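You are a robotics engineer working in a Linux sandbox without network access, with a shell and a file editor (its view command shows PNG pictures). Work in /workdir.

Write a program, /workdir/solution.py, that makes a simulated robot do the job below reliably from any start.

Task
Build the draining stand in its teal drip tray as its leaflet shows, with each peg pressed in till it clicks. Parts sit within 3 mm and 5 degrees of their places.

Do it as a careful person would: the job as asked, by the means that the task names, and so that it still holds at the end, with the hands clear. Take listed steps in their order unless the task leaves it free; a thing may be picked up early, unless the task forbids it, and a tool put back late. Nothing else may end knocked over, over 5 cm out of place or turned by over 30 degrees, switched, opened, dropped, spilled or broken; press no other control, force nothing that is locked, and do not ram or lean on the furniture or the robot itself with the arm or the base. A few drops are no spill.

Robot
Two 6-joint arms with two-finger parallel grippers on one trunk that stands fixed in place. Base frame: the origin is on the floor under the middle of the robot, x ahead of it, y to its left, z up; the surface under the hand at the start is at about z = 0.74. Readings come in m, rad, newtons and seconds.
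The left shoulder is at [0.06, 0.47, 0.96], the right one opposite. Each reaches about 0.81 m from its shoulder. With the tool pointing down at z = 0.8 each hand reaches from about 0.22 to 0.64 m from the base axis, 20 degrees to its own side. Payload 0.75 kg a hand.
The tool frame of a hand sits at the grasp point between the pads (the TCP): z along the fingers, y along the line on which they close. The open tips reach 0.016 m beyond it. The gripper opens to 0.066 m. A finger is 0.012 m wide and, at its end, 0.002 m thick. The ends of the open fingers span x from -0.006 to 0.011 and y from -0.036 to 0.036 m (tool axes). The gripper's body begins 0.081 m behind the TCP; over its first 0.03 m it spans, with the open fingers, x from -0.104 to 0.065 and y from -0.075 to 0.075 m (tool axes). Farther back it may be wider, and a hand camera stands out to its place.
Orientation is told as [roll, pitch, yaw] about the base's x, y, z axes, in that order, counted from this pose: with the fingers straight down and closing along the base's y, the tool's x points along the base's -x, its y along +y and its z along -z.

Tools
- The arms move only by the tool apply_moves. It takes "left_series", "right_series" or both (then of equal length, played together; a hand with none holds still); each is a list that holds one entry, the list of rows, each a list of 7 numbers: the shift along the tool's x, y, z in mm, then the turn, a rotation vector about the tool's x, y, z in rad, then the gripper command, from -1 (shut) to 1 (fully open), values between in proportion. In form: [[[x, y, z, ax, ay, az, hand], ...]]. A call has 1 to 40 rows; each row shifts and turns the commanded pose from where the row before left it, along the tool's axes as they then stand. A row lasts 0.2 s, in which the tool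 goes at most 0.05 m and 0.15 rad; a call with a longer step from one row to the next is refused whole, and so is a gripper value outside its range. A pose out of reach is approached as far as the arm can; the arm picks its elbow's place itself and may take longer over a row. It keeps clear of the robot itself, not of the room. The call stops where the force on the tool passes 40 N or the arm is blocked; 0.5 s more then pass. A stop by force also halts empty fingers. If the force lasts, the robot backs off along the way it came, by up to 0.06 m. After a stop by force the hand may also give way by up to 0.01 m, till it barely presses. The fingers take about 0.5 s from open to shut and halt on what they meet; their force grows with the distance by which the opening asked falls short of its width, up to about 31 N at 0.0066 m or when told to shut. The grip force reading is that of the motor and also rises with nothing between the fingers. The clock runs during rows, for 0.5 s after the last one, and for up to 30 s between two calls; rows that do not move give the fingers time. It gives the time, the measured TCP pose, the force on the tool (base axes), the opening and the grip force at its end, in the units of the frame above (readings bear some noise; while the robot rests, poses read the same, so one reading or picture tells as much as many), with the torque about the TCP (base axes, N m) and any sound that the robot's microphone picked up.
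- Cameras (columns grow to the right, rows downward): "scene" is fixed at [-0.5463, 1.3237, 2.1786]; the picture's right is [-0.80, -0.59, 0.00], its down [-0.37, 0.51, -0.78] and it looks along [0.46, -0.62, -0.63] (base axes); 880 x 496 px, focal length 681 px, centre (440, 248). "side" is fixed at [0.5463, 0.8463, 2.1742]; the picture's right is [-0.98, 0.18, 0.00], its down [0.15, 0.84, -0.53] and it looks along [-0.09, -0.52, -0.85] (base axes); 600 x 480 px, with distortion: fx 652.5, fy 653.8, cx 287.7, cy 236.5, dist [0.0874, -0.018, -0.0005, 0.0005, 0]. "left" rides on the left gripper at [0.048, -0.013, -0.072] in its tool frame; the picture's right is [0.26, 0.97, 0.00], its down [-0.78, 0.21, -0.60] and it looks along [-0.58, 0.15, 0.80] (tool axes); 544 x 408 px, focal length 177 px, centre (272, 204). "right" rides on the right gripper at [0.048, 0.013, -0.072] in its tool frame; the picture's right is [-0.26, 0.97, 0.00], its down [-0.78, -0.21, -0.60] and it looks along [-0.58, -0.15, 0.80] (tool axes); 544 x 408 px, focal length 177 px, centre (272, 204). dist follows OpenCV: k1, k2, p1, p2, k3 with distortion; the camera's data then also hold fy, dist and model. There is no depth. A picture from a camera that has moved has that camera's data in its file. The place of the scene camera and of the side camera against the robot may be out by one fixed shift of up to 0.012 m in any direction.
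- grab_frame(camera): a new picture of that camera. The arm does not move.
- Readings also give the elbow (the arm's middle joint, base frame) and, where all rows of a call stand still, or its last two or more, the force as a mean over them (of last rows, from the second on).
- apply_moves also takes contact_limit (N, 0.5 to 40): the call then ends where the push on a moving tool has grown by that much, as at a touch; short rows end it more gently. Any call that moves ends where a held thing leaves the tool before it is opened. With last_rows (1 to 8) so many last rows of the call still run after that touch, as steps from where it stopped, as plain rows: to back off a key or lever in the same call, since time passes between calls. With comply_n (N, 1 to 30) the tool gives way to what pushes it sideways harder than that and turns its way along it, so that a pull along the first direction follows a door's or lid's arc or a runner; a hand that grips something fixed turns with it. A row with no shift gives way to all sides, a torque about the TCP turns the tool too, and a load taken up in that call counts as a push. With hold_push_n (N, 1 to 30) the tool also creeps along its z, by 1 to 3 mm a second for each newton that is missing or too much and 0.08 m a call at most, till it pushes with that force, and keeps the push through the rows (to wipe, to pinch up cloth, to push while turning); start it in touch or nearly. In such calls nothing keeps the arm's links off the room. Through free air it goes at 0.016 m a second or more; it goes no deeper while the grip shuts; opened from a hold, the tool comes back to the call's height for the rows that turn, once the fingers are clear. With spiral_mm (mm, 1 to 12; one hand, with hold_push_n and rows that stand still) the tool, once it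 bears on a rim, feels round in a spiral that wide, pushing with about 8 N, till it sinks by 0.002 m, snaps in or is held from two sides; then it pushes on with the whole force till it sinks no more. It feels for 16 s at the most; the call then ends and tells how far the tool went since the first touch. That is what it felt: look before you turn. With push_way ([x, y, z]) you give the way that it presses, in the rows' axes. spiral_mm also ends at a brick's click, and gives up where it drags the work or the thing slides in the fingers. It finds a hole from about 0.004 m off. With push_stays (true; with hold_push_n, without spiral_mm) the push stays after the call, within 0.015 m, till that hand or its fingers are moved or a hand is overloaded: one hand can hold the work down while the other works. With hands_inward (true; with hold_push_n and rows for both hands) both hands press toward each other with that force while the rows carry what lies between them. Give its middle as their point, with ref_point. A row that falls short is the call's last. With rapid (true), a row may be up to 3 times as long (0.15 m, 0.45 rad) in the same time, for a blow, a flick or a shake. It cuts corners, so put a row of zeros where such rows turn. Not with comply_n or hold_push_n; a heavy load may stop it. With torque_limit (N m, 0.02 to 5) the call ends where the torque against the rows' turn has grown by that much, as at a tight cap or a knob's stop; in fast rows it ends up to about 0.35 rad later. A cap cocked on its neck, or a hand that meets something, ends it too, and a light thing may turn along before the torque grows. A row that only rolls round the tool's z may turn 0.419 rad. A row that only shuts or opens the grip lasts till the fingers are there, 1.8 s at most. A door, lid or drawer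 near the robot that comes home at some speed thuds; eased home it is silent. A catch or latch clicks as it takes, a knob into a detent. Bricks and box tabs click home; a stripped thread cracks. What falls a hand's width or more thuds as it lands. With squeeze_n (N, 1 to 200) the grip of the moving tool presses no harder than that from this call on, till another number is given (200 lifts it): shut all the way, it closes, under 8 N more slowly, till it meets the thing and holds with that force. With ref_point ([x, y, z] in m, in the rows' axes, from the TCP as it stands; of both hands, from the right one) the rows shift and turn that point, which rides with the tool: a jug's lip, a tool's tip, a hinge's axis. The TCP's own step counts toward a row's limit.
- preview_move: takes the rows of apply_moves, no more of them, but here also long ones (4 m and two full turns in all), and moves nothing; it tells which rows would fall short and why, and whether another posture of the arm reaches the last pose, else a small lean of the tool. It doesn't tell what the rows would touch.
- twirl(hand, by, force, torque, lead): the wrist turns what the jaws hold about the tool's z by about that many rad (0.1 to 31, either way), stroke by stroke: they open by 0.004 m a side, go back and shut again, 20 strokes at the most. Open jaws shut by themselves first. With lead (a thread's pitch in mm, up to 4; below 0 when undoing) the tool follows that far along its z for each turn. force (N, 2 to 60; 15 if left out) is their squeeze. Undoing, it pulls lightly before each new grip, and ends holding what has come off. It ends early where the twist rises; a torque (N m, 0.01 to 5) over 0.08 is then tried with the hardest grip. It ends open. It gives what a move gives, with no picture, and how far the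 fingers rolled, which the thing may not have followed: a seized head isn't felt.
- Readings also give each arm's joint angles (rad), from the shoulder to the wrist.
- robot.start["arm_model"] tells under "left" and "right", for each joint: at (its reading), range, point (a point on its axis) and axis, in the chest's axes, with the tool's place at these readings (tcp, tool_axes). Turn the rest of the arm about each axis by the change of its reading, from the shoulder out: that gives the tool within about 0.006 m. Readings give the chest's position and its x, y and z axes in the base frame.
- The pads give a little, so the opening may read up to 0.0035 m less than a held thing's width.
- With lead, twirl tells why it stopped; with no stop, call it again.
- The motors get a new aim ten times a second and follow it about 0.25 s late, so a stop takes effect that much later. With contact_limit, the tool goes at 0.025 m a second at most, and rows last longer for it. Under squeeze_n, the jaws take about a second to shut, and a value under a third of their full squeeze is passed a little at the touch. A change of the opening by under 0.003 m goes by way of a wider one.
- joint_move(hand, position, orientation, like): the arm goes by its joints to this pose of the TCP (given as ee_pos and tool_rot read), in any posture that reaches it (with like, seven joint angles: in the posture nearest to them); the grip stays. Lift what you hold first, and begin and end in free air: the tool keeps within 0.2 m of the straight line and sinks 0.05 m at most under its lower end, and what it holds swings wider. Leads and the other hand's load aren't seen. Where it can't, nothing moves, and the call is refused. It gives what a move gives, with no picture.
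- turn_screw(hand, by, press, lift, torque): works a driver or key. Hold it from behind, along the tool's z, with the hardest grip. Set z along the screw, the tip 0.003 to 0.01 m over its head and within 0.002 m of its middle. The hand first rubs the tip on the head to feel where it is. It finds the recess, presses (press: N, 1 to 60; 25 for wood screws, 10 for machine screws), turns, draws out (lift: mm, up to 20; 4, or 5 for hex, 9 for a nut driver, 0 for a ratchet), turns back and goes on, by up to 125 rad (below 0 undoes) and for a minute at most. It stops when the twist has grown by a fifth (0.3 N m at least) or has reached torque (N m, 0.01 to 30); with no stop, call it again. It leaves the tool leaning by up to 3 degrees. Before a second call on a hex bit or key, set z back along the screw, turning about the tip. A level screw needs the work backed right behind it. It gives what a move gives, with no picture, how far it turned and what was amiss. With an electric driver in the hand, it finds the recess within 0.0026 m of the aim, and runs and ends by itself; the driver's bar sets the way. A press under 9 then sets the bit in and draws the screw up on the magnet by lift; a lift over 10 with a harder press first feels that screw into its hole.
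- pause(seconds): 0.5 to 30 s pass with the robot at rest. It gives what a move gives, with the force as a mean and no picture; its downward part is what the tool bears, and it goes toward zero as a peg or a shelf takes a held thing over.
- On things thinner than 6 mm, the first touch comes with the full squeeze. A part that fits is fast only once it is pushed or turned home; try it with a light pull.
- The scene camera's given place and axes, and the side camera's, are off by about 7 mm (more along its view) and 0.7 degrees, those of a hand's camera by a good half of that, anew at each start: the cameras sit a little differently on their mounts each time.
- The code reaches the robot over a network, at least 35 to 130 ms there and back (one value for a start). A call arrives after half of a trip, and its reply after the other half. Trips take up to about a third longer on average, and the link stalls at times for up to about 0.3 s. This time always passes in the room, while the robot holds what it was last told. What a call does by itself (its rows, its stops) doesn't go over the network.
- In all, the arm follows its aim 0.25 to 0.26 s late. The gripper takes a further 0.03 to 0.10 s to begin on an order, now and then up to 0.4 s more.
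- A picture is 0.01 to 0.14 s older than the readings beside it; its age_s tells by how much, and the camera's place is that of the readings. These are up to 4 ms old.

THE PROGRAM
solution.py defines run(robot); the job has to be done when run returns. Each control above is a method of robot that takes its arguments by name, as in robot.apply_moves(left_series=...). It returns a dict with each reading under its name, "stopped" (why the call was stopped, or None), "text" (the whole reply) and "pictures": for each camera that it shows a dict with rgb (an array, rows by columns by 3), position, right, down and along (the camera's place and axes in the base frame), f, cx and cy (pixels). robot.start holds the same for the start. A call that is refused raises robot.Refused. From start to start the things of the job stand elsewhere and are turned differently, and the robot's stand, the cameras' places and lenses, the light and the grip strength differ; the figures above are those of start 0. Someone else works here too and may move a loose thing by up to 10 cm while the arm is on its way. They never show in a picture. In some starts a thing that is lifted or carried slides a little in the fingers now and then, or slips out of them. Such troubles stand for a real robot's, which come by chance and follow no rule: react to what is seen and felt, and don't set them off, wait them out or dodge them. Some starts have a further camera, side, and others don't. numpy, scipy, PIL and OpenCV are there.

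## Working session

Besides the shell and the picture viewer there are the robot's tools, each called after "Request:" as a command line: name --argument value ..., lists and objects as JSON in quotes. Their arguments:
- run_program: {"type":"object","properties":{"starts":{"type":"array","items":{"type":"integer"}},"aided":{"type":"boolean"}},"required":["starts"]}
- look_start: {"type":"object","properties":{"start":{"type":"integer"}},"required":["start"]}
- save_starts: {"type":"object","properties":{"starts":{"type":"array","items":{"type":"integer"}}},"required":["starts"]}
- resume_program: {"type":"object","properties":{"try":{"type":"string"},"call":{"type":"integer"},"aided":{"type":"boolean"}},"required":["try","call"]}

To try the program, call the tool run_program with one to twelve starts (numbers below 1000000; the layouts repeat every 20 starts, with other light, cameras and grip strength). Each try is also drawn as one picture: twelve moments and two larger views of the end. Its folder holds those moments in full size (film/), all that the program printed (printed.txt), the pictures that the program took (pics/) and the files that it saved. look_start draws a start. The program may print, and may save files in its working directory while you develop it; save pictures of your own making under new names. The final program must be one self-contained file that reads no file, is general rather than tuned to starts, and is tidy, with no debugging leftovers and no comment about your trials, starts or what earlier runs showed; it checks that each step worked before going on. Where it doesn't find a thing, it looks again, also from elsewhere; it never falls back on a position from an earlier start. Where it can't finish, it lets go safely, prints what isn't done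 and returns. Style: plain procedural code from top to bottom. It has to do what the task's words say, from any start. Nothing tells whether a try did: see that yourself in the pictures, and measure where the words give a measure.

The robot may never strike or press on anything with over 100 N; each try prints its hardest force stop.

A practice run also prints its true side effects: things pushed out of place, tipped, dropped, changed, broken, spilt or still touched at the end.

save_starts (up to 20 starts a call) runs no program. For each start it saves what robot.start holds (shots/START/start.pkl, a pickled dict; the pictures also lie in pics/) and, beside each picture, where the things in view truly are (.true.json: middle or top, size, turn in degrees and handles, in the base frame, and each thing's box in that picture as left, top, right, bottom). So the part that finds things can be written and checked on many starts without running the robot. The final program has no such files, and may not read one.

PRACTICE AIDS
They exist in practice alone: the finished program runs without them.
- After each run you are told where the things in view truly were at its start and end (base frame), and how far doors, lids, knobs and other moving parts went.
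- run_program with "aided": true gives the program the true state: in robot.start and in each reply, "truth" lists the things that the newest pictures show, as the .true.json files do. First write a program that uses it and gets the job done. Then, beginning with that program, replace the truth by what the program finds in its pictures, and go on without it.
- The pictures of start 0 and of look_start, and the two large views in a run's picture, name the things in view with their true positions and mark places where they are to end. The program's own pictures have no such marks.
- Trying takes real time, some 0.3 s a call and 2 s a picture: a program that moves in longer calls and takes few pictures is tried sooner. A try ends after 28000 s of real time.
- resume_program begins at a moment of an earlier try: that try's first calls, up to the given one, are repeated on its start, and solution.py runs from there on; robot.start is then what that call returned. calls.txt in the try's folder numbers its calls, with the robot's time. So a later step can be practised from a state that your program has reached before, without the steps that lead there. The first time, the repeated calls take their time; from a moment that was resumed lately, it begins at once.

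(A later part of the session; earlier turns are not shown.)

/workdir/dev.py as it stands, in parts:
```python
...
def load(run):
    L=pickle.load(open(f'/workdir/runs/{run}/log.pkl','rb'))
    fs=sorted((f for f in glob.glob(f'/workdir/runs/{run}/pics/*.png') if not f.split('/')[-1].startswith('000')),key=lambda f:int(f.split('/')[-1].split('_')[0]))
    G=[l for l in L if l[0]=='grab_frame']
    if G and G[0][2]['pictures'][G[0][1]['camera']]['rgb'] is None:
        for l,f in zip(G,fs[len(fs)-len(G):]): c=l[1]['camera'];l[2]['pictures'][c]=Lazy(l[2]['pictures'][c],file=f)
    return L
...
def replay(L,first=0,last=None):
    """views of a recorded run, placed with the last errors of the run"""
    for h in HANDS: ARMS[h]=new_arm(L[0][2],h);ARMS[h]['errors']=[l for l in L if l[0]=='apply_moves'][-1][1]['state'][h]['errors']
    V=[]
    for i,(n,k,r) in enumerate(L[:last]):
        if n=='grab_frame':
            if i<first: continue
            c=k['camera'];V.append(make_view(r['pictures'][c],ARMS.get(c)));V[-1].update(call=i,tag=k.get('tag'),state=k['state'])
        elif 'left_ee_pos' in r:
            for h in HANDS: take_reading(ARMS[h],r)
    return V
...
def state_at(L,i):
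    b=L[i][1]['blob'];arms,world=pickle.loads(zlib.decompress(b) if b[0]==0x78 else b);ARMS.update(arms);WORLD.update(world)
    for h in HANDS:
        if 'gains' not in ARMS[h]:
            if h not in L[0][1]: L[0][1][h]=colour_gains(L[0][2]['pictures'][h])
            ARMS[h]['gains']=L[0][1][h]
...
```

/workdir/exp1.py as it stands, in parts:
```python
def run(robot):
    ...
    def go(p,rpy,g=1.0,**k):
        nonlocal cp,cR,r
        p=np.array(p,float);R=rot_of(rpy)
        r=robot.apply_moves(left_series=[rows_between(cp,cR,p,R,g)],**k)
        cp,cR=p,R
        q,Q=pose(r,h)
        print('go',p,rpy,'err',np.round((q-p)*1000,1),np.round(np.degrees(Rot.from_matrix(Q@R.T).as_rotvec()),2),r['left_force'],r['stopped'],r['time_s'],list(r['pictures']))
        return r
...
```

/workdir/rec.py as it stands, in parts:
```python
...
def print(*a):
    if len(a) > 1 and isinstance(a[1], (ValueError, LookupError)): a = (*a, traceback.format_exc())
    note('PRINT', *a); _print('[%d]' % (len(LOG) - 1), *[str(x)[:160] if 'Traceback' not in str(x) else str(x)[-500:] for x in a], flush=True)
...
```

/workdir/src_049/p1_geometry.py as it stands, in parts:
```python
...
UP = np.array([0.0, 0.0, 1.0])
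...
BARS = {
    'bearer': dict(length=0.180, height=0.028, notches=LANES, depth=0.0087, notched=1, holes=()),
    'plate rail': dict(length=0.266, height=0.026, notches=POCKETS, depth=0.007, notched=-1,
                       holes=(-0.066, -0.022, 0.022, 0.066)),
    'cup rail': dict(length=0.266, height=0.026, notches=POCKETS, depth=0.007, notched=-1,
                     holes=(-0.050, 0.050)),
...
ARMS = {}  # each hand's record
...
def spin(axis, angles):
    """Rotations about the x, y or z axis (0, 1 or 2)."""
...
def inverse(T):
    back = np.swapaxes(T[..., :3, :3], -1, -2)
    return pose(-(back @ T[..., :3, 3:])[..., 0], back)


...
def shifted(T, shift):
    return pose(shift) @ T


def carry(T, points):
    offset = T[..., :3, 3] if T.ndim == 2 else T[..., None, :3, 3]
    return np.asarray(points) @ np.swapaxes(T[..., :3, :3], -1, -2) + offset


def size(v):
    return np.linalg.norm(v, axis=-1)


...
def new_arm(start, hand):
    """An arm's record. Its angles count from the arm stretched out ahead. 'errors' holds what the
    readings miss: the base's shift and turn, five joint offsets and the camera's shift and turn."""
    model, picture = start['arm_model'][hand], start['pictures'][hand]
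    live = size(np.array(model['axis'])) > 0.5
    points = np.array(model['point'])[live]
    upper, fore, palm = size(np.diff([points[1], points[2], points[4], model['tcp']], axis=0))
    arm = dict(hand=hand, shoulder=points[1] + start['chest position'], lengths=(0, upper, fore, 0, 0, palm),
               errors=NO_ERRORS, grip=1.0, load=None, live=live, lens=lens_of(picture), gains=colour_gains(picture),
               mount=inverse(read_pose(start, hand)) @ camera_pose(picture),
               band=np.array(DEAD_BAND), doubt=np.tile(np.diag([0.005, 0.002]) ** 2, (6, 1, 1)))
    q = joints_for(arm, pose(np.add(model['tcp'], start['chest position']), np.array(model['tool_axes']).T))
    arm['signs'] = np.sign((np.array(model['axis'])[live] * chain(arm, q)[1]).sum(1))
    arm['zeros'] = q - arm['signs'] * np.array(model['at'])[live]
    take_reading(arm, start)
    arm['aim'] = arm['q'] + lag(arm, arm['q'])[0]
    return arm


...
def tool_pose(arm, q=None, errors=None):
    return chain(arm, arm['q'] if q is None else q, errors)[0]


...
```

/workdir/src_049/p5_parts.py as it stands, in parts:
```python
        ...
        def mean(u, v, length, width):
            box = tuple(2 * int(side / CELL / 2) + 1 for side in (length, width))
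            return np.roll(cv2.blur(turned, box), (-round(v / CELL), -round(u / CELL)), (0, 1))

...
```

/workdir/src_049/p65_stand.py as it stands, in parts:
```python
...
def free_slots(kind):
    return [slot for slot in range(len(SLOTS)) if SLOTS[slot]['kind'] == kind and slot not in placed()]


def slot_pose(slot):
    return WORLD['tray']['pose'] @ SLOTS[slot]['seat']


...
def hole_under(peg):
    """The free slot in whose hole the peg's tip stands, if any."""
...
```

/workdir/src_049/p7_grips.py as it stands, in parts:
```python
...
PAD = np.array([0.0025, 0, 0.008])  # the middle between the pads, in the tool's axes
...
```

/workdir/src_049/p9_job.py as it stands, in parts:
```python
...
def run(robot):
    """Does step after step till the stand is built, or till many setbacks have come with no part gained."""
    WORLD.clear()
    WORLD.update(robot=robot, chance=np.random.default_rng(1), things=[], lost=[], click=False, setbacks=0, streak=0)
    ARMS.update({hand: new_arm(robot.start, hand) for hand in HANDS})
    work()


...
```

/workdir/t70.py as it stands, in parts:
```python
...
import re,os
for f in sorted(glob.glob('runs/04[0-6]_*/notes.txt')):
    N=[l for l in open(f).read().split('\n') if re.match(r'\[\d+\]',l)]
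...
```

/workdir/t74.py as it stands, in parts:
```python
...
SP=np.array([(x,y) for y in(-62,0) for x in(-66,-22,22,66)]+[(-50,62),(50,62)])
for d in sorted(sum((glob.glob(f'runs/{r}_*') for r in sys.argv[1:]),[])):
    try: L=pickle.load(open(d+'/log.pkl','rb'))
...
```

```bash
cd /workdir; cat > t75.py <<'EOF'
from dev import *
np.set_printoptions(precision=1,suppress=True,linewidth=220)
rows=[]
for d in sorted(sum((glob.glob(f'runs/{r}_*') for r in sys.argv[1:]),[])):
    try: L=pickle.load(open(d+'/log.pkl','rb'))
    except Exception: continue
    N=open(d+'/notes.txt').read().split('\n')
    if not any('stand is built' in n for n in N): continue
    T=[l[2]['truth'] for l in L if l[0]=='grab_frame' and 'truth' in l[2]]
    t=max(T[-4:],key=lambda t:sum('peg' in x['name'] for x in t))
    pegs=[x for x in t if 'peg' in x['name']];rails=[x for x in t if 'rail' in x['name']]
    if len(pegs)<10: continue
    for i,l in enumerate(L):
        if l[2].get('heard')!='snap': continue
        tag=[n for n in N if n and i-14<=int(n[1:n.index(']')])<=i+4]
        end=next(n for n in N if n and int(n[1:n.index(']')])>=i and (' PEG ' in n or 'PRESSED' in n));num=int(end.split()[2])
        state_at(L,i+1);h='left' if 'left_series' in l[1] else 'right';arm=ARMS[h]
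        pr=[n for n in tag if ' press ' in n and int(n[1:n.index(']')])==i-1]
        mode=('tip' if 'PRESSED' in end else 'held')+(' press %s'%pr[0].split()[2] if pr else ' lower')
        p=np.array(pegs[num]['centre']);r=min(rails,key=lambda r:abs(((p-r['centre'])@spin(2,np.radians(r['yaw'])))[1]));R=spin(2,np.radians(r['yaw']));u=(p-r['centre'])@R
        u[0]-=min(BARS[r['name']]['holes'],key=lambda x:abs(x-u[0]));off=(R@u)[:2]*1000
        W=spin(2,arm['q'][0])[:2,:2];tool=tool_pose(arm)
        tilt=arm['load']['pose'][:2,2]@W*57.3 if arm['load'] else np.zeros(2)
        g=carry(inverse(arm['hold']),PAD)*1000 if arm['load'] else np.zeros(3)
        rows.append((pegs[num]['tilt'],d[5:],i,num,h[0],mode,'off(rad,tan)',off@W,'believed',tilt,'toolz',tool[:2,2]@W*57.3,'x',np.round(np.degrees(np.arctan2(*(tool[:2,0]@W)[::-1]))),'reach %.2f'%size((tool[:3,3]-arm['shoulder'])[:2]),'grip %.0f'%g[2]))
pickle.dump(rows,open('v/tilt.pkl','wb'))
for r in sorted(rows,key=lambda r:-r[0])[:42]: print(*r)
from collections import Counter
print(sorted(Counter((r[5],r[0]) for r in rows).items()))
EOF
python3 t75.py 042 045
```

```text
Traceback (most recent call last):
  File "/workdir/t75.py", line 15, in <module>
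    tag=[n for n in N if n and i-14<=int(n[1:n.index(']')])<=i+4]
                                     ~~~^^^^^^^^^^^^^^^^^^^
ValueError: invalid literal for int() with base 10: '[ -0.3  -0.8   1.5   1.7  -0.    7.7   0.6   2.5 -31.6  -7.9  18.    0.4  -2.8  -4.9   1.3   0.2   0.2'
```

```bash
cd /workdir; sed -i "s|N=open(d+'/notes.txt').read().split('\\\\n')|N=[n for n in open(d+'/notes.txt').read().split('\\\\n') if __import__('re').match(r'\\\\[\\\\d+\\\\] ',n)]|" t75.py; grep -n "N=" t75.py; python3 t75.py 042 045
```

```text
7:    N=[n for n in open(d+'/notes.txt').read().split('\n') if __import__('re').match(r'\[\d+\] ',n)]
3 042_start44 692 7 r held press 10 off(rad,tan) [-1.6 -1. ] believed [-0.1  0.7] toolz [14.8  9.7] x -145.0 reach 0.57 grip 64
3 045_start147 774 7 r held press 13 off(rad,tan) [-2.6  0.6] believed [0.7 0.1] toolz [19.6  2.1] x -173.0 reach 0.59 grip 63
3 045_start148 973 7 r held press 16 off(rad,tan) [-0.   1.6] believed [-0.1 -1. ] toolz [ -2.  -20.3] x 85.0 reach 0.47 grip 61
2 042_start42 702 7 r held press 13 off(rad,tan) [-0.9  0.3] believed [-0.6  1.3] toolz [17.4  6.2] x -156.0 reach 0.52 grip 61
2 042_start44 662 6 r held press 16 off(rad,tan) [-0.3 -1.1] believed [-0.3 -0.1] toolz [8.  5.4] x -144.0 reach 0.54 grip 63
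2 042_start50 609 6 r held press 16 off(rad,tan) [-1.3 -0. ] believed [-0.7 -0.4] toolz [8.5 4.9] x -149.0 reach 0.53 grip 65
2 042_start50 641 7 r held press 13 off(rad,tan) [-1.  -0.2] believed [0.2 0.3] toolz [18.1  9.1] x -152.0 reach 0.56 grip 62
2 042_start55 628 6 r held press 16 off(rad,tan) [-1.4  0.1] believed [-0.5  0.4] toolz [8.2 3.3] x -153.0 reach 0.55 grip 63
2 042_start59 812 7 r held press 16 off(rad,tan) [-1.  -0.1] believed [-0.3 -0.2] toolz [9.  3.9] x -155.0 reach 0.50 grip 61
2 045_start144 797 7 r held press 13 off(rad,tan) [-0.6  1.3] believed [ 0.9 -1.9] toolz [  8.8 -25.1] x 109.0 reach 0.57 grip 60
2 045_start152 868 7 r held press 13 off(rad,tan) [-1.3  0.2] believed [0.3 0. ] toolz [16.   7.8] x -155.0 reach 0.56 grip 62
1 042_start41 600 6 r held press 13 off(rad,tan) [-0.7 -0.6] believed [ 0.2 -0.6] toolz [15.6  6.4] x -160.0 reach 0.56 grip 63
1 042_start42 599 4 r held press 13 off(rad,tan) [0.2 0.3] believed [-1.4  0.6] toolz [18.3 -1.9] x 176.0 reach 0.62 grip 63
1 042_start44 618 5 r held press 16 off(rad,tan) [ 0.3 -0.3] believed [-2.7 -2. ] toolz [6.9 5.8] x -141.0 reach 0.51 grip 63
1 042_start46 433 2 r held press 13 off(rad,tan) [-0.2  0.2] believed [0.4 0.2] toolz [8.3 5. ] x -147.0 reach 0.56 grip 64
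1 042_start46 463 3 r held press 13 off(rad,tan) [ 0.2 -0.2] believed [-0.7 -0.3] toolz [18.9  5. ] x -166.0 reach 0.59 grip 65
1 042_start46 495 4 r held press 16 off(rad,tan) [-0.2  0.2] believed [-0.6 -0.4] toolz [  8.1 -16.4] x 115.0 reach 0.45 grip 65
1 042_start46 528 5 r held press 16 off(rad,tan) [ 0.2 -0.2] believed [1.8 1.9] toolz [7.6 3.9] x -148.0 reach 0.49 grip 62
1 042_start46 560 6 r held press 16 off(rad,tan) [ 0.5 -0.6] believed [-1.7 -1. ] toolz [8.3 4.7] x -152.0 reach 0.52 grip 64
1 042_start46 593 7 r held press 16 off(rad,tan) [ 0.2 -0.2] believed [3.2 2.3] toolz [8.3 2.4] x -156.0 reach 0.55 grip 63
1 042_start49 604 5 r held press 16 off(rad,tan) [-1.2  0.6] believed [-1.8  1.3] toolz [ 8.7 -5. ] x 156.0 reach 0.52 grip 61
1 042_start49 633 6 r held press 13 off(rad,tan) [-0.9  0.1] believed [-2.6  0.1] toolz [ 9.3 -2.8] x 160.0 reach 0.54 grip 63
1 042_start50 576 5 r held press 19 off(rad,tan) [-0.1  0.1] believed [-2.1 -1.2] toolz [8.6 6.3] x -145.0 reach 0.50 grip 64
1 042_start52 690 6 r held press 13 off(rad,tan) [-0.3  0.3] believed [-1.   2.1] toolz [19.2  5.4] x -157.0 reach 0.58 grip 62
1 042_start52 721 7 r held press 13 off(rad,tan) [-0.2  0.3] believed [1.4 2.8] toolz [17.  6.] x -153.0 reach 0.56 grip 62
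1 042_start53 610 5 r held press 16 off(rad,tan) [-0.8  0.4] believed [-0.3  0.7] toolz [8.5 1.1] x -167.0 reach 0.53 grip 62
1 042_start55 658 7 r held press 13 off(rad,tan) [-1.4  0.2] believed [1.3 0.7] toolz [19.2  2.6] x -171.0 reach 0.59 grip 63
1 042_start59 738 5 r held press 13 off(rad,tan) [-0.1  0.5] believed [-1.9 -0.1] toolz [18.8  0.6] x -178.0 reach 0.57 grip 62
1 045_start144 766 6 r held press 13 off(rad,tan) [-0.8  1.2] believed [ 0.1 -1.7] toolz [ 11.1 -25. ] x 111.0 reach 0.54 grip 62
1 045_start147 744 6 r held press 16 off(rad,tan) [-1.4 -0.2] believed [ 0.8 -0.1] toolz [ 9.6 -1.8] x 172.0 reach 0.56 grip 62
1 045_start148 877 4 r held press 13 off(rad,tan) [-0.5  0.4] believed [-2.1 -0.7] toolz [16.7  9.9] x -148.0 reach 0.58 grip 63
1 045_start148 908 5 r held press 13 off(rad,tan) [-0.9  0.3] believed [0.1 0.2] toolz [16.7  9.6] x -150.0 reach 0.54 grip 64
1 045_start148 941 6 r held press 16 off(rad,tan) [0.1 0.3] believed [-0.1  0.2] toolz [17.8  9. ] x -153.0 reach 0.50 grip 62
1 045_start149 802 6 r held press 10 off(rad,tan) [1.  1.1] believed [0.6 3.6] toolz [11.7 23.3] x -115.0 reach 0.54 grip 62
1 045_start149 832 7 r held press 13 off(rad,tan) [-0.   0.4] believed [0.8 4.4] toolz [10.6 24.9] x -111.0 reach 0.57 grip 62
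1 045_start151 695 4 r held press 13 off(rad,tan) [-0.9 -0.4] believed [-1.1  0. ] toolz [18.3 -3.2] x 170.0 reach 0.58 grip 64
1 045_start151 727 5 r held press 13 off(rad,tan) [-0.9 -0.4] believed [-0.7 -0.7] toolz [18.1 -7.2] x 154.0 reach 0.53 grip 64
1 045_start151 792 7 r held press 16 off(rad,tan) [-1.3  0.5] believed [-1.6  0.1] toolz [18.7 -7.1] x 158.0 reach 0.46 grip 63
1 045_start152 838 6 r held press 13 off(rad,tan) [-1.4  0. ] believed [1.1 0.6] toolz [18.1  6.5] x -159.0 reach 0.58 grip 64
1 045_start157 686 5 r held press 13 off(rad,tan) [-0.6 -0.5] believed [-1.1 -1.1] toolz [20.1 -1.6] x 171.0 reach 0.54 grip 62
1 045_start157 718 6 r held press 16 off(rad,tan) [-0.8  0.5] believed [ 3.2 -0.1] toolz [18.9 -2.3] x 174.0 reach 0.51 grip 63
1 045_start157 749 7 r held press 16 off(rad,tan) [0.4 0.2] believed [0.6 0. ] toolz [19.  -0.8] x 179.0 reach 0.47 grip 63
[(('held press 10', 0), 24), (('held press 10', 1), 2), (('held press 10', 3), 1), (('held press 13', 0), 96), (('held press 13', 1), 17), (('held press 13', 2), 4), (('held press 13', 3), 1), (('held press 16', 0), 14), (('held press 16', 1), 12), (('held press 16', 2), 4), (('held press 16', 3), 1), (('held press 19', 1), 1), (('tip press 11', 0), 3)]
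```

```bash
cd /workdir; cat > t76.py <<'EOF'
from dev import *
np.set_printoptions(precision=1,suppress=True,linewidth=220)
for d in sys.argv[1:]:
    L=pickle.load(open(f'runs/{d}/log.pkl','rb'))
    T=[(i,l[2]['truth']) for i,l in enumerate(L) if 'truth' in l[2]]
    times=np.maximum.accumulate([l[2].get('time_s',0) for l in L])
    t=max(T[-8:],key=lambda t:sum('peg' in x['name'] for x in t[1]))[1]
    pegs=[x for x in t if 'peg' in x['name']]
    snaps=[i for i,l in enumerate(L) if l[2].get('heard')=='snap']
    print(d,snaps)
    for k,s in zip((8,9,0,1,2,3,4,5,6,7),snaps):
        out=[];last=None
        for i,t in T:
            if i<s-7: continue
            m=[x for x in t if 'peg' in x['name'] and size(np.subtract(x['centre'],pegs[k]['centre']))<0.012]
            if m and (m[0]['tilt']!=last or i<s+4): last=m[0]['tilt'];out.append('%+d%s(%.0fs):%d'%(i-s,'p'*(L[i][0]=='grab_frame'),times[i]-times[s],last))
        print('  ',k,' '.join(out))
EOF
python3 t76.py 042_start44 045_start147 042_start46
```

```text
042_start44 [318, 348, 397, 436, 516, 543, 576, 618, 662, 692]
   8 -7(-15s):1 -6(-11s):0 -5(-8s):1 -4(-4s):1 -3(-3s):1 -2p(-3s):1 -1(-1s):1 +0(0s):1 +1(1s):1 +2(2s):1 +3(4s):1 +55(117s):0
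   9 -7(-13s):0 -6(-9s):1 -5(-6s):1 -4(-5s):1 -3p(-5s):1 -2(-3s):1 -1(-1s):1 +0(0s):1 +1(1s):2 +2(2s):2 +3(4s):1 +51(104s):0
   0 -7(-15s):1 -6(-11s):0 -5(-8s):0 -4(-4s):0 -3(-3s):0 -2p(-3s):0 -1(-1s):0 +0(0s):2 +1(1s):2 +2(2s):2 +3(4s):2 +31(64s):1 +40(81s):2 +42(84s):1 +97(208s):2 +99(210s):4 +101(214s):3 +102(218s):2 +103(221s):0 +104(224s):1 +105(228s):0 +106(229s):2 +107(231s):1 +116(248s):0
   1 -7(-13s):1 -6(-9s):0 -5(-6s):1 -4(-5s):1 -3p(-5s):1 -2(-3s):1 -1(-1s):1 +0(0s):1 +1(1s):1 +2(2s):1 +3(4s):1 +23(51s):0 +25p(53s):1 +26(55s):0 +58(128s):2 +60(130s):5 +62(134s):3 +63(137s):2 +64(141s):1 +65(144s):0 +67(149s):2 +68(151s):0
   2 -7(-12s):3 -6(-10s):3 -5(-8s):3 -4(-6s):4 -3(-5s):4 -2(-3s):4 -1(-1s):3 +0(0s):1 +1(1s):1 +2(4s):1 +3(6s):1 +18(37s):0
   3 -7(-13s):1 -6(-9s):1 -5(-6s):1 -4(-5s):1 -3p(-5s):1 -2(-3s):1 -1(-1s):1 +0(0s):2 +1(1s):2 +2(2s):2 +3(4s):1 +69(150s):0
   4 -7(-11s):0 -6(-7s):1 -5(-6s):1 -4p(-6s):1 -3(-4s):1 -2(-3s):1 -1(-1s):1 +0(0s):2 +1(1s):2 +2(2s):2 +3(4s):1 +40(86s):0 +42(89s):1 +45(93s):0
   5 -7(-11s):0 -6(-7s):1 -5(-6s):1 -4p(-6s):1 -3(-4s):2 -2(-3s):2 -1(-1s):2 +0(0s):2 +1(1s):2 +2(2s):2 +3(4s):2 +24(52s):1
   6 -7(-11s):0 -6(-7s):0 -5(-6s):0 -4p(-6s):0 -3(-4s):3 -2(-3s):4 -1(-1s):3 +0(0s):4 +1(1s):4 +2(2s):4 +3(4s):2
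   7 -7(-15s):1 -6(-11s):1 -5(-8s):1 -4(-5s):1 -3(-3s):1 -2p(-3s):1 -1(-1s):1 +0(0s):2 +1(1s):3 +2(2s):3 +3(4s):3
045_start147 [499, 529, 560, 590, 620, 649, 681, 712, 744, 774]
   8 -7(-15s):1 -6(-11s):1 -5(-8s):1 -4(-5s):1 -3(-3s):1 -2p(-3s):1 -1(-1s):1 +0(0s):1 +1(1s):1 +2(2s):1 +3(4s):1 +29(59s):0
   9 -7(-13s):2 -6(-9s):2 -5(-6s):2 -4(-5s):2 -3p(-5s):2 -2(-3s):2 -1(-1s):2 +0(0s):2 +1(1s):2 +2(2s):2 +3(4s):2 +21(41s):1 +145(309s):0
   0 -7(-15s):2 -6(-11s):2 -5(-8s):3 -4(-4s):3 -3(-3s):3 -2p(-3s):3 -1(-1s):3 +0(0s):3 +1(1s):3 +2(2s):3 +3(4s):3 +23(49s):2 +58(122s):1 +61(126s):2 +62(127s):1 +184(392s):0 +185(393s):1 +187(396s):0
   1 -7(-15s):1 -6(-11s):1 -5(-8s):1 -4(-4s):2 -3(-3s):2 -2p(-3s):2 -1(-1s):2 +0(0s):2 +1(1s):2 +2(2s):2 +3(4s):2 +19(38s):1 +121(258s):0
   2 -6(-9s):1 -5(-6s):1 -4(-4s):1 -3p(-4s):1 -2(-3s):0 -1(-1s):0 +0(0s):0 +1(1s):0 +2(2s):0 +3(4s):0
   3 -6(-9s):0 -5(-6s):1 -4(-5s):1 -3p(-5s):1 -2(-3s):1 -1(-1s):1 +0(0s):0 +1(1s):0 +2(2s):0 +3(4s):0
   4 -7(-13s):1 -6(-9s):1 -5(-6s):2 -4(-5s):2 -3p(-5s):2 -2(-3s):2 -1(-1s):2 +0(0s):2 +1(1s):1 +2(2s):1 +3(4s):1 +29(64s):0
   5 -7(-13s):0 -6(-9s):0 -5(-6s):0 -4(-5s):0 -3p(-5s):0 -2(-3s):1 -1(-1s):1 +0(0s):1 +1(1s):1 +2(2s):1 +3(4s):1 +19(41s):0
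   6 -7(-11s):1 -6(-7s):1 -5(-6s):1 -4p(-6s):1 -3(-4s):1 -2(-3s):1 -1(-1s):1 +0(0s):2 +1(1s):2 +2(2s):2 +3(4s):1
   7 -7(-12s):0 -6(-9s):1 -5(-6s):2 -4(-4s):1 -3p(-4s):1 -2(-3s):2 -1(-1s):3 +0(0s):4 +1(1s):4 +2(2s):4 +3(4s):3
042_start46 [301, 342, 373, 403, 433, 463, 495, 528, 560, 593]
   8 -7(-12s):1 -6(-9s):1 -5(-6s):1 -4(-4s):1 -3p(-4s):1 -2(-3s):1 -1(-1s):1 +0(0s):1 +1(1s):1 +2(2s):1 +3(4s):1 +28(57s):0
   9 -7(-14s):0 -6(-11s):0 -5(-8s):0 -4(-4s):1 -3(-3s):1 -2p(-3s):1 -1(-1s):0 +0(0s):1 +1(1s):1 +2(2s):1 +3(4s):1 +22(44s):0
   0 -7(-13s):1 -6(-9s):1 -5(-6s):1 -4(-5s):0 -3p(-5s):0 -2(-3s):1 -1(-1s):2 +0(0s):3 +1(1s):3 +2(2s):3 +3(4s):2 +54(115s):1 +56(119s):2 +57p(119s):1 +180(384s):0
   1 -7(-12s):0 -6(-9s):1 -5(-6s):1 -4(-4s):1 -3p(-4s):1 -2(-3s):2 -1(-1s):2 +0(0s):2 +1(1s):2 +2(2s):2 +3(4s):2 +22(47s):1 +144(306s):0
   2 -7(-12s):1 -6(-9s):1 -5(-6s):1 -4(-4s):1 -3p(-4s):1 -2(-3s):2 -1(-1s):3 +0(0s):3 +1(1s):3 +2(2s):3 +3(4s):2 +56(124s):1
   3 -7(-12s):0 -6(-9s):2 -5(-6s):2 -4(-4s):2 -3p(-4s):2 -2(-3s):3 -1(-1s):3 +0(0s):4 +1(1s):4 +2(2s):3 +3(4s):3 +21(43s):2 +59(129s):1
   4 -7(-10s):1 -6(-7s):2 -5(-6s):1 -4p(-6s):1 -3(-4s):2 -2(-3s):2 -1(-1s):2 +0(0s):3 +1(1s):3 +2(2s):3 +3(4s):2 +36(72s):1 +100(212s):2 +101(214s):1
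   5 -7(-10s):1 -6(-7s):1 -5(-6s):1 -4p(-6s):1 -3(-4s):1 -2(-3s):1 -1(-1s):1 +0(0s):3 +1(1s):3 +2(2s):3 +3(4s):2 +56(124s):1 +67(144s):2 +68(145s):1
   6 -7(-10s):2 -6(-7s):1 -5(-6s):1 -4p(-6s):1 -3(-4s):2 -2(-3s):2 -1(-1s):2 +0(0s):2 +1(1s):2 +2(2s):2 +3(4s):1
   7 -7(-11s):1 -6(-7s):1 -5(-6s):1 -4p(-6s):1 -3(-4s):1 -2(-3s):2 -1(-1s):2 +0(0s):2 +1(1s):2 +2(2s):2 +3(4s):1
```

```bash
cd /workdir; grep -E "^\[(76[5-9]|77[0-6])\]" runs/045_start147/notes.txt | cut -c1-170; echo; grep -E "^\[(65[5-9]|66[0-3]|68[6-9]|69[0-3])\]" runs/042_start44/notes.txt | cut -c1-170
cat > t77.py <<'EOF'
from dev import *
import re
np.set_printoptions(precision=1,suppress=True,linewidth=220)
rows=[]
for d in sorted(sum((glob.glob(f'runs/{r}_*') for r in sys.argv[1:]),[])):
    try: L=pickle.load(open(d+'/log.pkl','rb'))
    except Exception: continue
    N=[n for n in open(d+'/notes.txt').read().split('\n') if re.match(r'\[\d+\] ',n)]
    for i,l in enumerate(L):
        if l[2].get('heard')!='snap': continue
        h='left' if 'left_series' in l[1] else 'right';state_at(L,i+1);arm=ARMS[h]
        if not arm['load']: continue
        slot=hole_under(dict(arm['load'],pose=shifted(arm['load']['pose'],(0,0,0))))
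        slot=min(free_slots(arm['load']['kind']),key=lambda s:size(slot_pose(s)[:3,3]-arm['load']['pose'][:3,3]))
        hole=slot_pose(slot)[:3,3];W=spin(2,arm['q'][0])[:2,:2];num=arm['load']['number'];g=carry(inverse(arm['hold']),PAD)[2]*UP;row=[]
        j=max(k for k in range(i) if L[k][0]=='grab_frame')
        for k in (j,i,i+1,i+3):
            state_at(L,min(k,i+1)+1);a=ARMS[h]
            read=(carry(tool_pose(a)@a['hold'],g)-hole)[:2]@W*1000
            t=L[k][2]['truth'];pegs=[x for x in t if 'peg' in x['name']];rails=[x for x in t if 'rail' in x['name']]
            pg=min(pegs,key=lambda x:size((x['centre']-hole)[:2]));p=np.array(pg['centre'])
            r=min(rails,key=lambda r:abs(((p-r['centre'])@spin(2,np.radians(r['yaw'])))[1]));R=spin(2,np.radians(r['yaw']));u=(p-r['centre'])@R
            u[0]-=min(BARS[r['name']]['holes'],key=lambda x:abs(x-u[0]));off=(R@u)[:2]@W*1000
            row+=[*read,*off,pg['tilt']]
        rows.append((d[5:],i,num,np.array(row),tool_pose(a)[:2,2]@W*57.3))
pickle.dump(rows,open('v/tilt.pkl','wb'))
A=np.array([r[3] for r in rows if r[2]<8]).reshape(-1,4,5)
print(len(A),'columns: read rad, tan, true rad, tan (middle), tilt; rows: before press, click, eased, released');print(A.mean(0));print(A.std(0))
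for k in range(4): print([round(np.corrcoef(A[:,k,c],A[:,k,c+2])[0,1],2) for c in (0,1)],[np.polyfit(A[:,k,c],A[:,k,c+2],1).round(2).tolist() for c in (0,1)],np.corrcoef(size(A[:,k,:2]),A[:,k,4])[0,1],np.bincount(A[:,k,4].astype(int)))
A=np.array([r[3] for r in rows if r[2]>=8]).reshape(-1,4,5);print('long',[np.bincount(A[:,k,4].astype(int)) for k in range(4)])
EOF
python3 t77.py 042 045
```

```text
[771] load 0 0.95 22 [-0.  -0.2 -0.2 -3.2  1.  -0. ]
[771] stand 0.76 183 [ 0.5 -0.1  0.1 -1.6  0.6 -0.4]
[771] supports [ 0.9 -0.7  0.1]
[771] HEIGHT [ 0.2 -0.1  6.7] tilt [2.8 2.3] F -2.65 click False
[771]   press 7 [0.2 0.8 6.7] F -2.65 False
[772]   press 10 [-0.1 -0.6  4.6] F 5.25 False
[773]   press 13 [-0.3 -1.2  2.7] F 10.15 False
[774] REPLY ['heard: snap']
[774]   press 16 [-0.3 -1.9 -1.4] F 10.61 True
[775] PEG 7 slot 11 level 6.67 click True

[658] load 0 0.84 25 [ 0.6  2.2  0.5 34.7 -9.1  0.1]
[658] stand 0.8 196 [ 0.7  0.1 -0.1  0.7 -0.8  1.5]
[658] supports [ 0.6 -1.3  0.3]
[658] HEIGHT [0.6 3.1 6.2] tilt [ -2.5 -28.6] F -3.8 click False
[658]   press 7 [-0.2  2.2  5.9] F -3.8 False
[659]   press 10 [-1.3 -0.   5.7] F 4.31 False
[660]   press 13 [-1.2 -1.   4.4] F 7.65 False
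[661]   press 16 [-0.8 -0.7  3.2] F 11.87 False
[662] REPLY ['heard: snap']
[662]   press 19 [-0.7 -0.8 -1. ] F 13.34 True
[663] PEG 6 slot 12 level 6.24 click True
[690] load 0 0.86 21 [ 0.  -0.   0.2 -0.2 -0.1 -0. ]
[690] stand 0.89 203 [-0.6  0.4  0.2  0.1 -0.3  1.6]
[690] supports [ 1.  -1.2  0.2]
[690] HEIGHT [0.5 0.4 5. ] tilt [ -6.1 -10. ] F -1.96 click False
[690]   press 7 [-0.3  0.5  5.2] F -1.96 False
[691]   press 10 [-0.8  0.5  4.8] F 6.52 False
[692] REPLY ['heard: snap']
[692]   press 13 [-2.3 -2.2  0.6] F 9.2 True
[693] PEG 7 slot 11 level 5.04 click True
141 columns: read rad, tan, true rad, tan (middle), tilt; rows: before press, click, eased, released
[[ 0.3 -0.3  0.3  0.1  1.2]
 [-1.5 -0.3 -0.9  0.1  1.7]
 [-1.7 -0.3 -0.9  0.1  1.7]
 [-1.7 -0.3 -0.6  0.1  1.3]]
[[1.  0.9 1.  0.8 0.9]
 [0.9 1.2 0.9 0.8 1.1]
 [1.  1.2 0.9 0.8 1.1]
 [1.  1.2 0.6 0.7 0.8]]
[np.float64(0.53), np.float64(0.5)] [[0.53, 0.16], [0.42, 0.23]] 0.4220958823421671 [32 70 28  7  4]
[np.float64(0.26), np.float64(0.63)] [[0.26, -0.47], [0.41, 0.26]] 0.295125346996348 [12 59 46 16  4  3  1]
[np.float64(0.41), np.float64(0.61)] [[0.37, -0.26], [0.44, 0.24]] 0.38035047087216245 [12 54 48 19  4  3  1]
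[np.float64(0.31), np.float64(0.58)] [[0.2, -0.28], [0.33, 0.19]] 0.37463030857303414 [18 77 32 14]
long [array([12, 21,  3,  1]), array([ 2, 25,  8,  1,  1]), array([ 2, 23, 10,  2]), array([ 5, 25,  7])]
```

```bash
cd /workdir; cat > t78.py <<'EOF'
from dev import *
import re
np.set_printoptions(precision=1,suppress=True,linewidth=220)
SB=np.array([(-105,0),(105,0),(0,-62),(0,0),(0,62)]);SP=np.array([(x,y) for y in(-62,0) for x in(-66,-22,22,66)]+[(-50,62),(50,62)])
sh=np.array([0.06,-0.47]);ALL=[];END=[]
def offs(t):
    tr=[x for x in t if 'tray' in x['name']];bars=[x for x in t if 'rail' in x['name'] or 'bearer' in x['name']]
    if not tr or len(bars)<5: return None
    c=np.array(tr[0]['centre'][:2]);R=spin(2,np.radians(tr[0]['yaw']))[:2,:2];R=R*np.sign((np.array(bars[4]['centre'][:2])-c)@R[:,1])
    W=spin(2,np.arctan2(*(c-sh)[::-1]))[:2,:2]
    B=(np.array([x['centre'][:2] for x in bars])-c)@R*1000;ob=B-SB[size(B[:,None]-SB).argmin(1)]
    P=(np.array([x['centre'][:2] for x in t if 'peg' in x['name']]).reshape(-1,2)-c)@R*1000;op=P-SP[size(P[:,None]-SP).argmin(1)]
    return ob@R.T@W,op@R.T@W,ob
for d in sorted(sum((glob.glob(f'runs/{r}_*') for r in sys.argv[1:]),[])):
    try: L=pickle.load(open(d+'/log.pkl','rb'))
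    except Exception: continue
    snaps=[i for i,l in enumerate(L) if l[2].get('heard')=='snap']
    if len(snaps)!=10: continue
    def at(i):
        for k in range(i,0,-1):
            o='truth' in L[k][2] and offs(L[k][2]['truth'])
            if o: return o
    S=[at(snaps[0]-14)]+[at(s+3) for s in snaps];ALL.append([np.r_[o[0][:2].mean(0),o[0][2:].mean(0)] for o in S])
    t=max([l[2]['truth'] for l in L[-10:] if 'truth' in l[2]],key=len);o=offs(t);END.append(o)
    print(d[5:],'rails before',ALL[-1][0][2:],'end',ALL[-1][-1][2:],'bearers(tray axes)',o[2][:2].ravel(),'worst bar %.1f peg %.1f'%(size(o[0]).max(),size(o[1]).max()),'tilts',[x['tilt'] for x in t if 'peg' in x['name']])
print('bearers rad tan, rails rad tan, by click');print(np.mean(ALL,0).T);print(np.std(ALL,0).T)
print('worst peg',np.sort([size(o[1]).max() for o in END]))
EOF
python3 t78.py 042 045
```

```text
042_start41 rails before [1.  0.3] end [-0.3 -0.2] bearers(tray axes) [ 0.9  0.4  1.1 -0.6] worst bar 1.2 peg 1.7 tilts [0, 0, 0, 0, 0, 0, 1, 0, 0, 0]
042_start42 rails before [-0.7  0.3] end [-1.2 -0.2] bearers(tray axes) [ 0.6 -0.   0.3 -1.1] worst bar 1.6 peg 2.3 tilts [0, 0, 0, 0, 1, 0, 0, 2, 0, 0]
042_start44 rails before [1.4 0.1] end [-0.6 -1.2] bearers(tray axes) [0.8 0.3 1.3 0.6] worst bar 1.7 peg 3.6 tilts [0, 0, 0, 0, 0, 1, 2, 3, 0, 0]
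042_start46 rails before [ 1.  -0.9] end [-1.2 -0.3] bearers(tray axes) [-0.1 -0.3  0.  -0.7] worst bar 1.4 peg 1.7 tilts [0, 0, 1, 1, 1, 1, 1, 1, 0, 0]
042_start49 rails before [ 0.9 -1. ] end [-0.2 -0.7] bearers(tray axes) [ 0.8 -0.3  0.2  0.5] worst bar 1.0 peg 1.3 tilts [0, 0, 0, 0, 0, 1, 1, 0, 0, 0]
042_start50 rails before [ 0.  -1.4] end [-1.2  0.2] bearers(tray axes) [-0.2 -0.5  0.1 -1.5] worst bar 1.5 peg 2.6 tilts [0, 0, 0, 0, 0, 1, 2, 2, 0, 0]
042_start52 rails before [0.7 0.7] end [-0.4 -0.5] bearers(tray axes) [ 0.7  0.1  0.3 -0.4] worst bar 1.0 peg 1.2 tilts [0, 0, 0, 0, 0, 0, 1, 1, 0, 0]
042_start53 rails before [ 0.5 -0. ] end [-1.4  0. ] bearers(tray axes) [ 1.4 -1.8  0.9  0.2] worst bar 2.3 peg 3.0 tilts [0, 0, 0, 0, 0, 1, 0, 0, 0, 0]
042_start55 rails before [ 0.9 -0.5] end [-0.5 -0.5] bearers(tray axes) [-0. -1.  0.  1.] worst bar 1.0 peg 2.2 tilts [0, 0, 0, 0, 0, 0, 2, 1, 0, 0]
042_start59 rails before [ 1.  -0.9] end [-0.2 -0.7] bearers(tray axes) [ 0.2  0.5  0.8 -0.3] worst bar 1.7 peg 2.5 tilts [0, 0, 0, 0, 0, 1, 0, 2, 0, 0]
045_start144 rails before [ 0.8 -0.7] end [0.2 0.3] bearers(tray axes) [-0.2  0.3  0.2 -0.3] worst bar 0.7 peg 1.7 tilts [0, 0, 0, 0, 0, 0, 1, 2, 0, 0]
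045_start147 rails before [ 1.2 -0.2] end [0. 0.] bearers(tray axes) [-0.5  0.1 -0.5 -0.3] worst bar 0.6 peg 2.8 tilts [0, 0, 0, 0, 0, 0, 1, 3, 0, 0]
045_start148 rails before [-0.2 -0.2] end [-1.2 -0.2] bearers(tray axes) [-0.4  0.1 -0.7 -1. ] worst bar 1.4 peg 2.1 tilts [0, 0, 0, 0, 1, 1, 1, 3, 0, 0]
045_start149 rails before [-0.2  0.2] end [-1.2 -1.2] bearers(tray axes) [ 0.8 -0.3  0.5 -1.5] worst bar 2.0 peg 2.6 tilts [0, 0, 0, 0, 0, 0, 1, 1, 0, 0]
045_start151 rails before [0. 0.] end [-1.2 -0.7] bearers(tray axes) [ 1. -1.  1.  0.] worst bar 2.0 peg 2.2 tilts [0, 0, 0, 0, 1, 1, 0, 1, 0, 0]
045_start152 rails before [0.5 0. ] end [-0.  0.] bearers(tray axes) [ 0.1 -1.8 -0.4  0.8] worst bar 1.8 peg 3.0 tilts [0, 0, 0, 0, 0, 0, 1, 2, 0, 0]
045_start157 rails before [1.4 0.1] end [-1.2 -0.3] bearers(tray axes) [ 0.9  0.7  1.1 -0.5] worst bar 1.7 peg 2.7 tilts [0, 0, 0, 0, 0, 1, 1, 1, 0, 0]
045_start158 rails before [0.7 0.7] end [-0.5  0. ] bearers(tray axes) [-0.3  1.  -0.6 -0.5] worst bar 1.1 peg 1.5 tilts [0, 0, 0, 0, 1, 0, 0, 0, 0, 0]
bearers rad tan, rails rad tan, by click
[[ 0.6  0.4  0.3  0.2  0.2  0.1 -0.  -0.2 -0.4 -0.4 -0.4]
 [-0.3 -0.3 -0.2 -0.3 -0.3 -0.3 -0.4 -0.2 -0.2 -0.2 -0.1]
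 [ 0.6  0.5  0.4  0.2  0.2 -0.  -0.1 -0.5 -0.5 -0.6 -0.7]
 [-0.2 -0.2 -0.2 -0.3 -0.3 -0.4 -0.3 -0.3 -0.3 -0.4 -0.3]]
[[0.6 0.6 0.6 0.7 0.5 0.5 0.5 0.4 0.5 0.4 0.4]
 [0.5 0.5 0.5 0.3 0.4 0.4 0.4 0.4 0.4 0.5 0.5]
 [0.6 0.6 0.5 0.6 0.6 0.5 0.6 0.5 0.6 0.5 0.5]
 [0.6 0.6 0.5 0.3 0.4 0.5 0.4 0.4 0.5 0.5 0.4]]
worst peg [1.2 1.3 1.5 1.7 1.7 1.7 2.1 2.2 2.2 2.3 2.5 2.6 2.6 2.7 2.8 3.  3.  3.6]
```

```bash
cd /workdir; cat > t77.py <<'EOF'
from dev import *
import re
np.set_printoptions(precision=2,suppress=True,linewidth=220)
rows=[]
for d in sorted(sum((glob.glob(f'runs/{r}_*') for r in sys.argv[1:]),[])):
    try: L=pickle.load(open(d+'/log.pkl','rb'))
    except Exception: continue
    N=[(int(n[1:n.index(']')]),n) for n in open(d+'/notes.txt').read().split('\n') if re.match(r'\[\d+\] ',n)]
    for i,l in enumerate(L):
        if l[2].get('heard')!='snap': continue
        h='left' if 'left_series' in l[1] else 'right';state_at(L,i+1);arm=ARMS[h]
        if not arm['load']: continue
        W=spin(2,arm['q'][0])[:2,:2];num=arm['load']['number'];g=carry(inverse(arm['hold']),PAD)[2]*UP;row=[];hole=arm['load']['pose'][:3,3]
        j=max(k for k in range(i) if L[k][0]=='grab_frame');pn=[n for k,n in N if k==j and ' press 7 ' in n]
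        if not pn: continue
        o0=np.array(pn[0].split('[')[2].split(']')[0].split(),float)[:2];p0=None
        op=next(k for k in range(i,len(L)) if L[k][0]=='apply_moves' and L[k][1][h+'_series'][0][0][6]>-0.9)
        for k in (j,i,op-1,op+1):
            state_at(L,min(k,op-1)+1);a=ARMS[h];pp=carry(tool_pose(a)@a['hold'],g)[:2]*1000
            if p0 is None: p0=pp
            read=(pp-p0+o0)@W
            t=L[k][2]['truth'];pegs=[x for x in t if 'peg' in x['name']];rails=[x for x in t if 'rail' in x['name']]
            pg=min(pegs,key=lambda x:size((x['centre']-hole)[:2]));p=np.array(pg['centre'])
            r=min(rails,key=lambda r:abs(((p-r['centre'])@spin(2,np.radians(r['yaw'])))[1]));R=spin(2,np.radians(r['yaw']));u=(p-r['centre'])@R
            u[0]-=min(BARS[r['name']]['holes'],key=lambda x:abs(x-u[0]));off=(R@u)[:2]@W*1000
            row+=[*read,*off,pg['tilt']]
        rows.append((d[5:],i,num,np.array(row),tool_pose(a)[:2,2]@W*57.3,op-i))
pickle.dump(rows,open('v/tilt.pkl','wb'))
A=np.array([r[3] for r in rows if r[2]<8]).reshape(-1,4,5)
print(len(A),'columns: read rad, tan, true rad, tan (middle), tilt; rows: before press, click, before opening, released');print(A.mean(0));print(A.std(0))
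for k in range(4): print([float(round(np.corrcoef(A[:,k,c],A[:,k,c+2])[0,1],2)) for c in (0,1)],[np.polyfit(A[:,k,c],A[:,k,c+2],1).round(2).tolist() for c in (0,1)],round(np.corrcoef(size(A[:,k,:2]),A[:,k,4])[0,1],2),np.bincount(A[:,k,4].astype(int)))
Z=np.array([r[4] for r in rows if r[2]<8])
for k in (0,2):
  for c in (0,1):
    X=np.c_[np.ones(len(A)),A[:,k,c],Z[:,c]/20];w=np.linalg.lstsq(X,A[:,k,c+2],rcond=None)[0];print(k,c,'const, read, lean/20',w,'rest',np.std(X@w-A[:,k,c+2]).round(2))
for r in rows:
    if r[3][14]>=4: print(r[0],r[1],r[2],r[3].round(1),r[4].round())
A=np.array([r[3] for r in rows if r[2]>=8]).reshape(-1,4,5);print('long',[np.bincount(A[:,k,4].astype(int)) for k in range(4)],A.mean(0)[2])
EOF
python3 t77.py 042 045
```

```text
141 columns: read rad, tan, true rad, tan (middle), tilt; rows: before press, click, before opening, released
[[ 0.18  0.15  0.31  0.1   1.16]
 [-1.61  0.12 -0.86  0.13  1.67]
 [-1.88  0.17 -0.9   0.13  1.73]
 [-1.88  0.17 -0.62  0.1   1.3 ]]
[[0.89 0.77 1.   0.76 0.92]
 [0.65 1.09 0.85 0.78 1.09]
 [0.84 1.11 0.86 0.9  1.09]
 [0.84 1.11 0.63 0.68 0.81]]
[0.58, 0.5] [[0.65, 0.19], [0.49, 0.03]] 0.49 [32 70 28  7  4]
[0.36, 0.65] [[0.47, -0.1], [0.46, 0.07]] 0.34 [12 59 46 16  4  3  1]
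[0.48, 0.66] [[0.49, 0.02], [0.53, 0.04]] 0.42 [11 56 47 19  4  3  1]
[0.4, 0.61] [[0.3, -0.06], [0.38, 0.03]] 0.42 [18 77 32 14]
0 0 const, read, lean/20 [-0.1   0.64  0.35] rest 0.81
0 1 const, read, lean/20 [0.05 0.42 0.4 ] rest 0.63
2 0 const, read, lean/20 [-0.47  0.47  0.53] rest 0.74
2 1 const, read, lean/20 [0.04 0.56 0.13] rest 0.68
042_start44 662 6 [ 1.4  1.7 -0.3  0.4  0.  -1.1 -0.  -1.7 -1.1  4.  -1.3 -0.1 -1.7 -1.1  4.  -1.3 -0.1 -1.  -0.4  2. ] [8. 5.]
042_start50 609 6 [ 1.4  0.1 -2.  -0.7  2.  -1.9 -1.1 -3.4 -0.6  5.  -2.4 -1.2 -3.4 -0.6  6.  -2.4 -1.2 -1.3 -0.   3. ] [8. 5.]
042_start50 641 7 [ 0.4  0.2 -1.8 -0.8  4.  -1.6 -1.  -4.  -1.3  6.  -1.9 -1.2 -2.6 -1.5  5.  -1.9 -1.2 -1.  -0.2  2. ] [18.  9.]
042_start53 610 5 [ 0.7  0.7  0.6  0.2  1.  -1.8 -0.1 -1.4  1.1  3.  -3.3  0.2 -2.2  0.5  4.  -3.3  0.2 -1.6 -0.3  3. ] [8. 1.]
042_start55 628 6 [ 0.9  1.6 -0.5 -0.9  1.  -2.2 -0.2 -2.7 -1.5  4.  -2.4  0.3 -2.7 -1.5  4.  -2.4  0.3 -1.9 -0.8  3. ] [8. 3.]
042_start59 630 3 [ 0.2 -0.  -0.2 -0.8  0.  -4.9 -0.9 -2.4 -0.4  5.  -5.3 -1.1 -3.  -1.2  5.  -5.3 -1.1 -1.6 -1.   3. ] [16.  4.]
045_start147 774 7 [ 0.8  0.3 -1.2  0.4  1.  -1.7 -0.8 -3.5  0.   4.  -1.8 -0.5 -3.5  0.   4.  -1.8 -0.5 -2.6  0.6  3. ] [20.  2.]
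045_start148 973 7 [ 0.3  0.8 -0.   1.6  2.  -0.3  3.2 -0.4  3.8  5.  -0.3  3.1 -0.4  3.8  5.  -0.3  3.1 -0.   1.6  3. ] [ -2. -20.]
long [array([12, 21,  3,  1]), array([ 2, 25,  8,  1,  1]), array([ 2, 23, 10,  2]), array([ 5, 25,  7])] [-0.54 -0.08 -0.92 -0.13  1.32]
```

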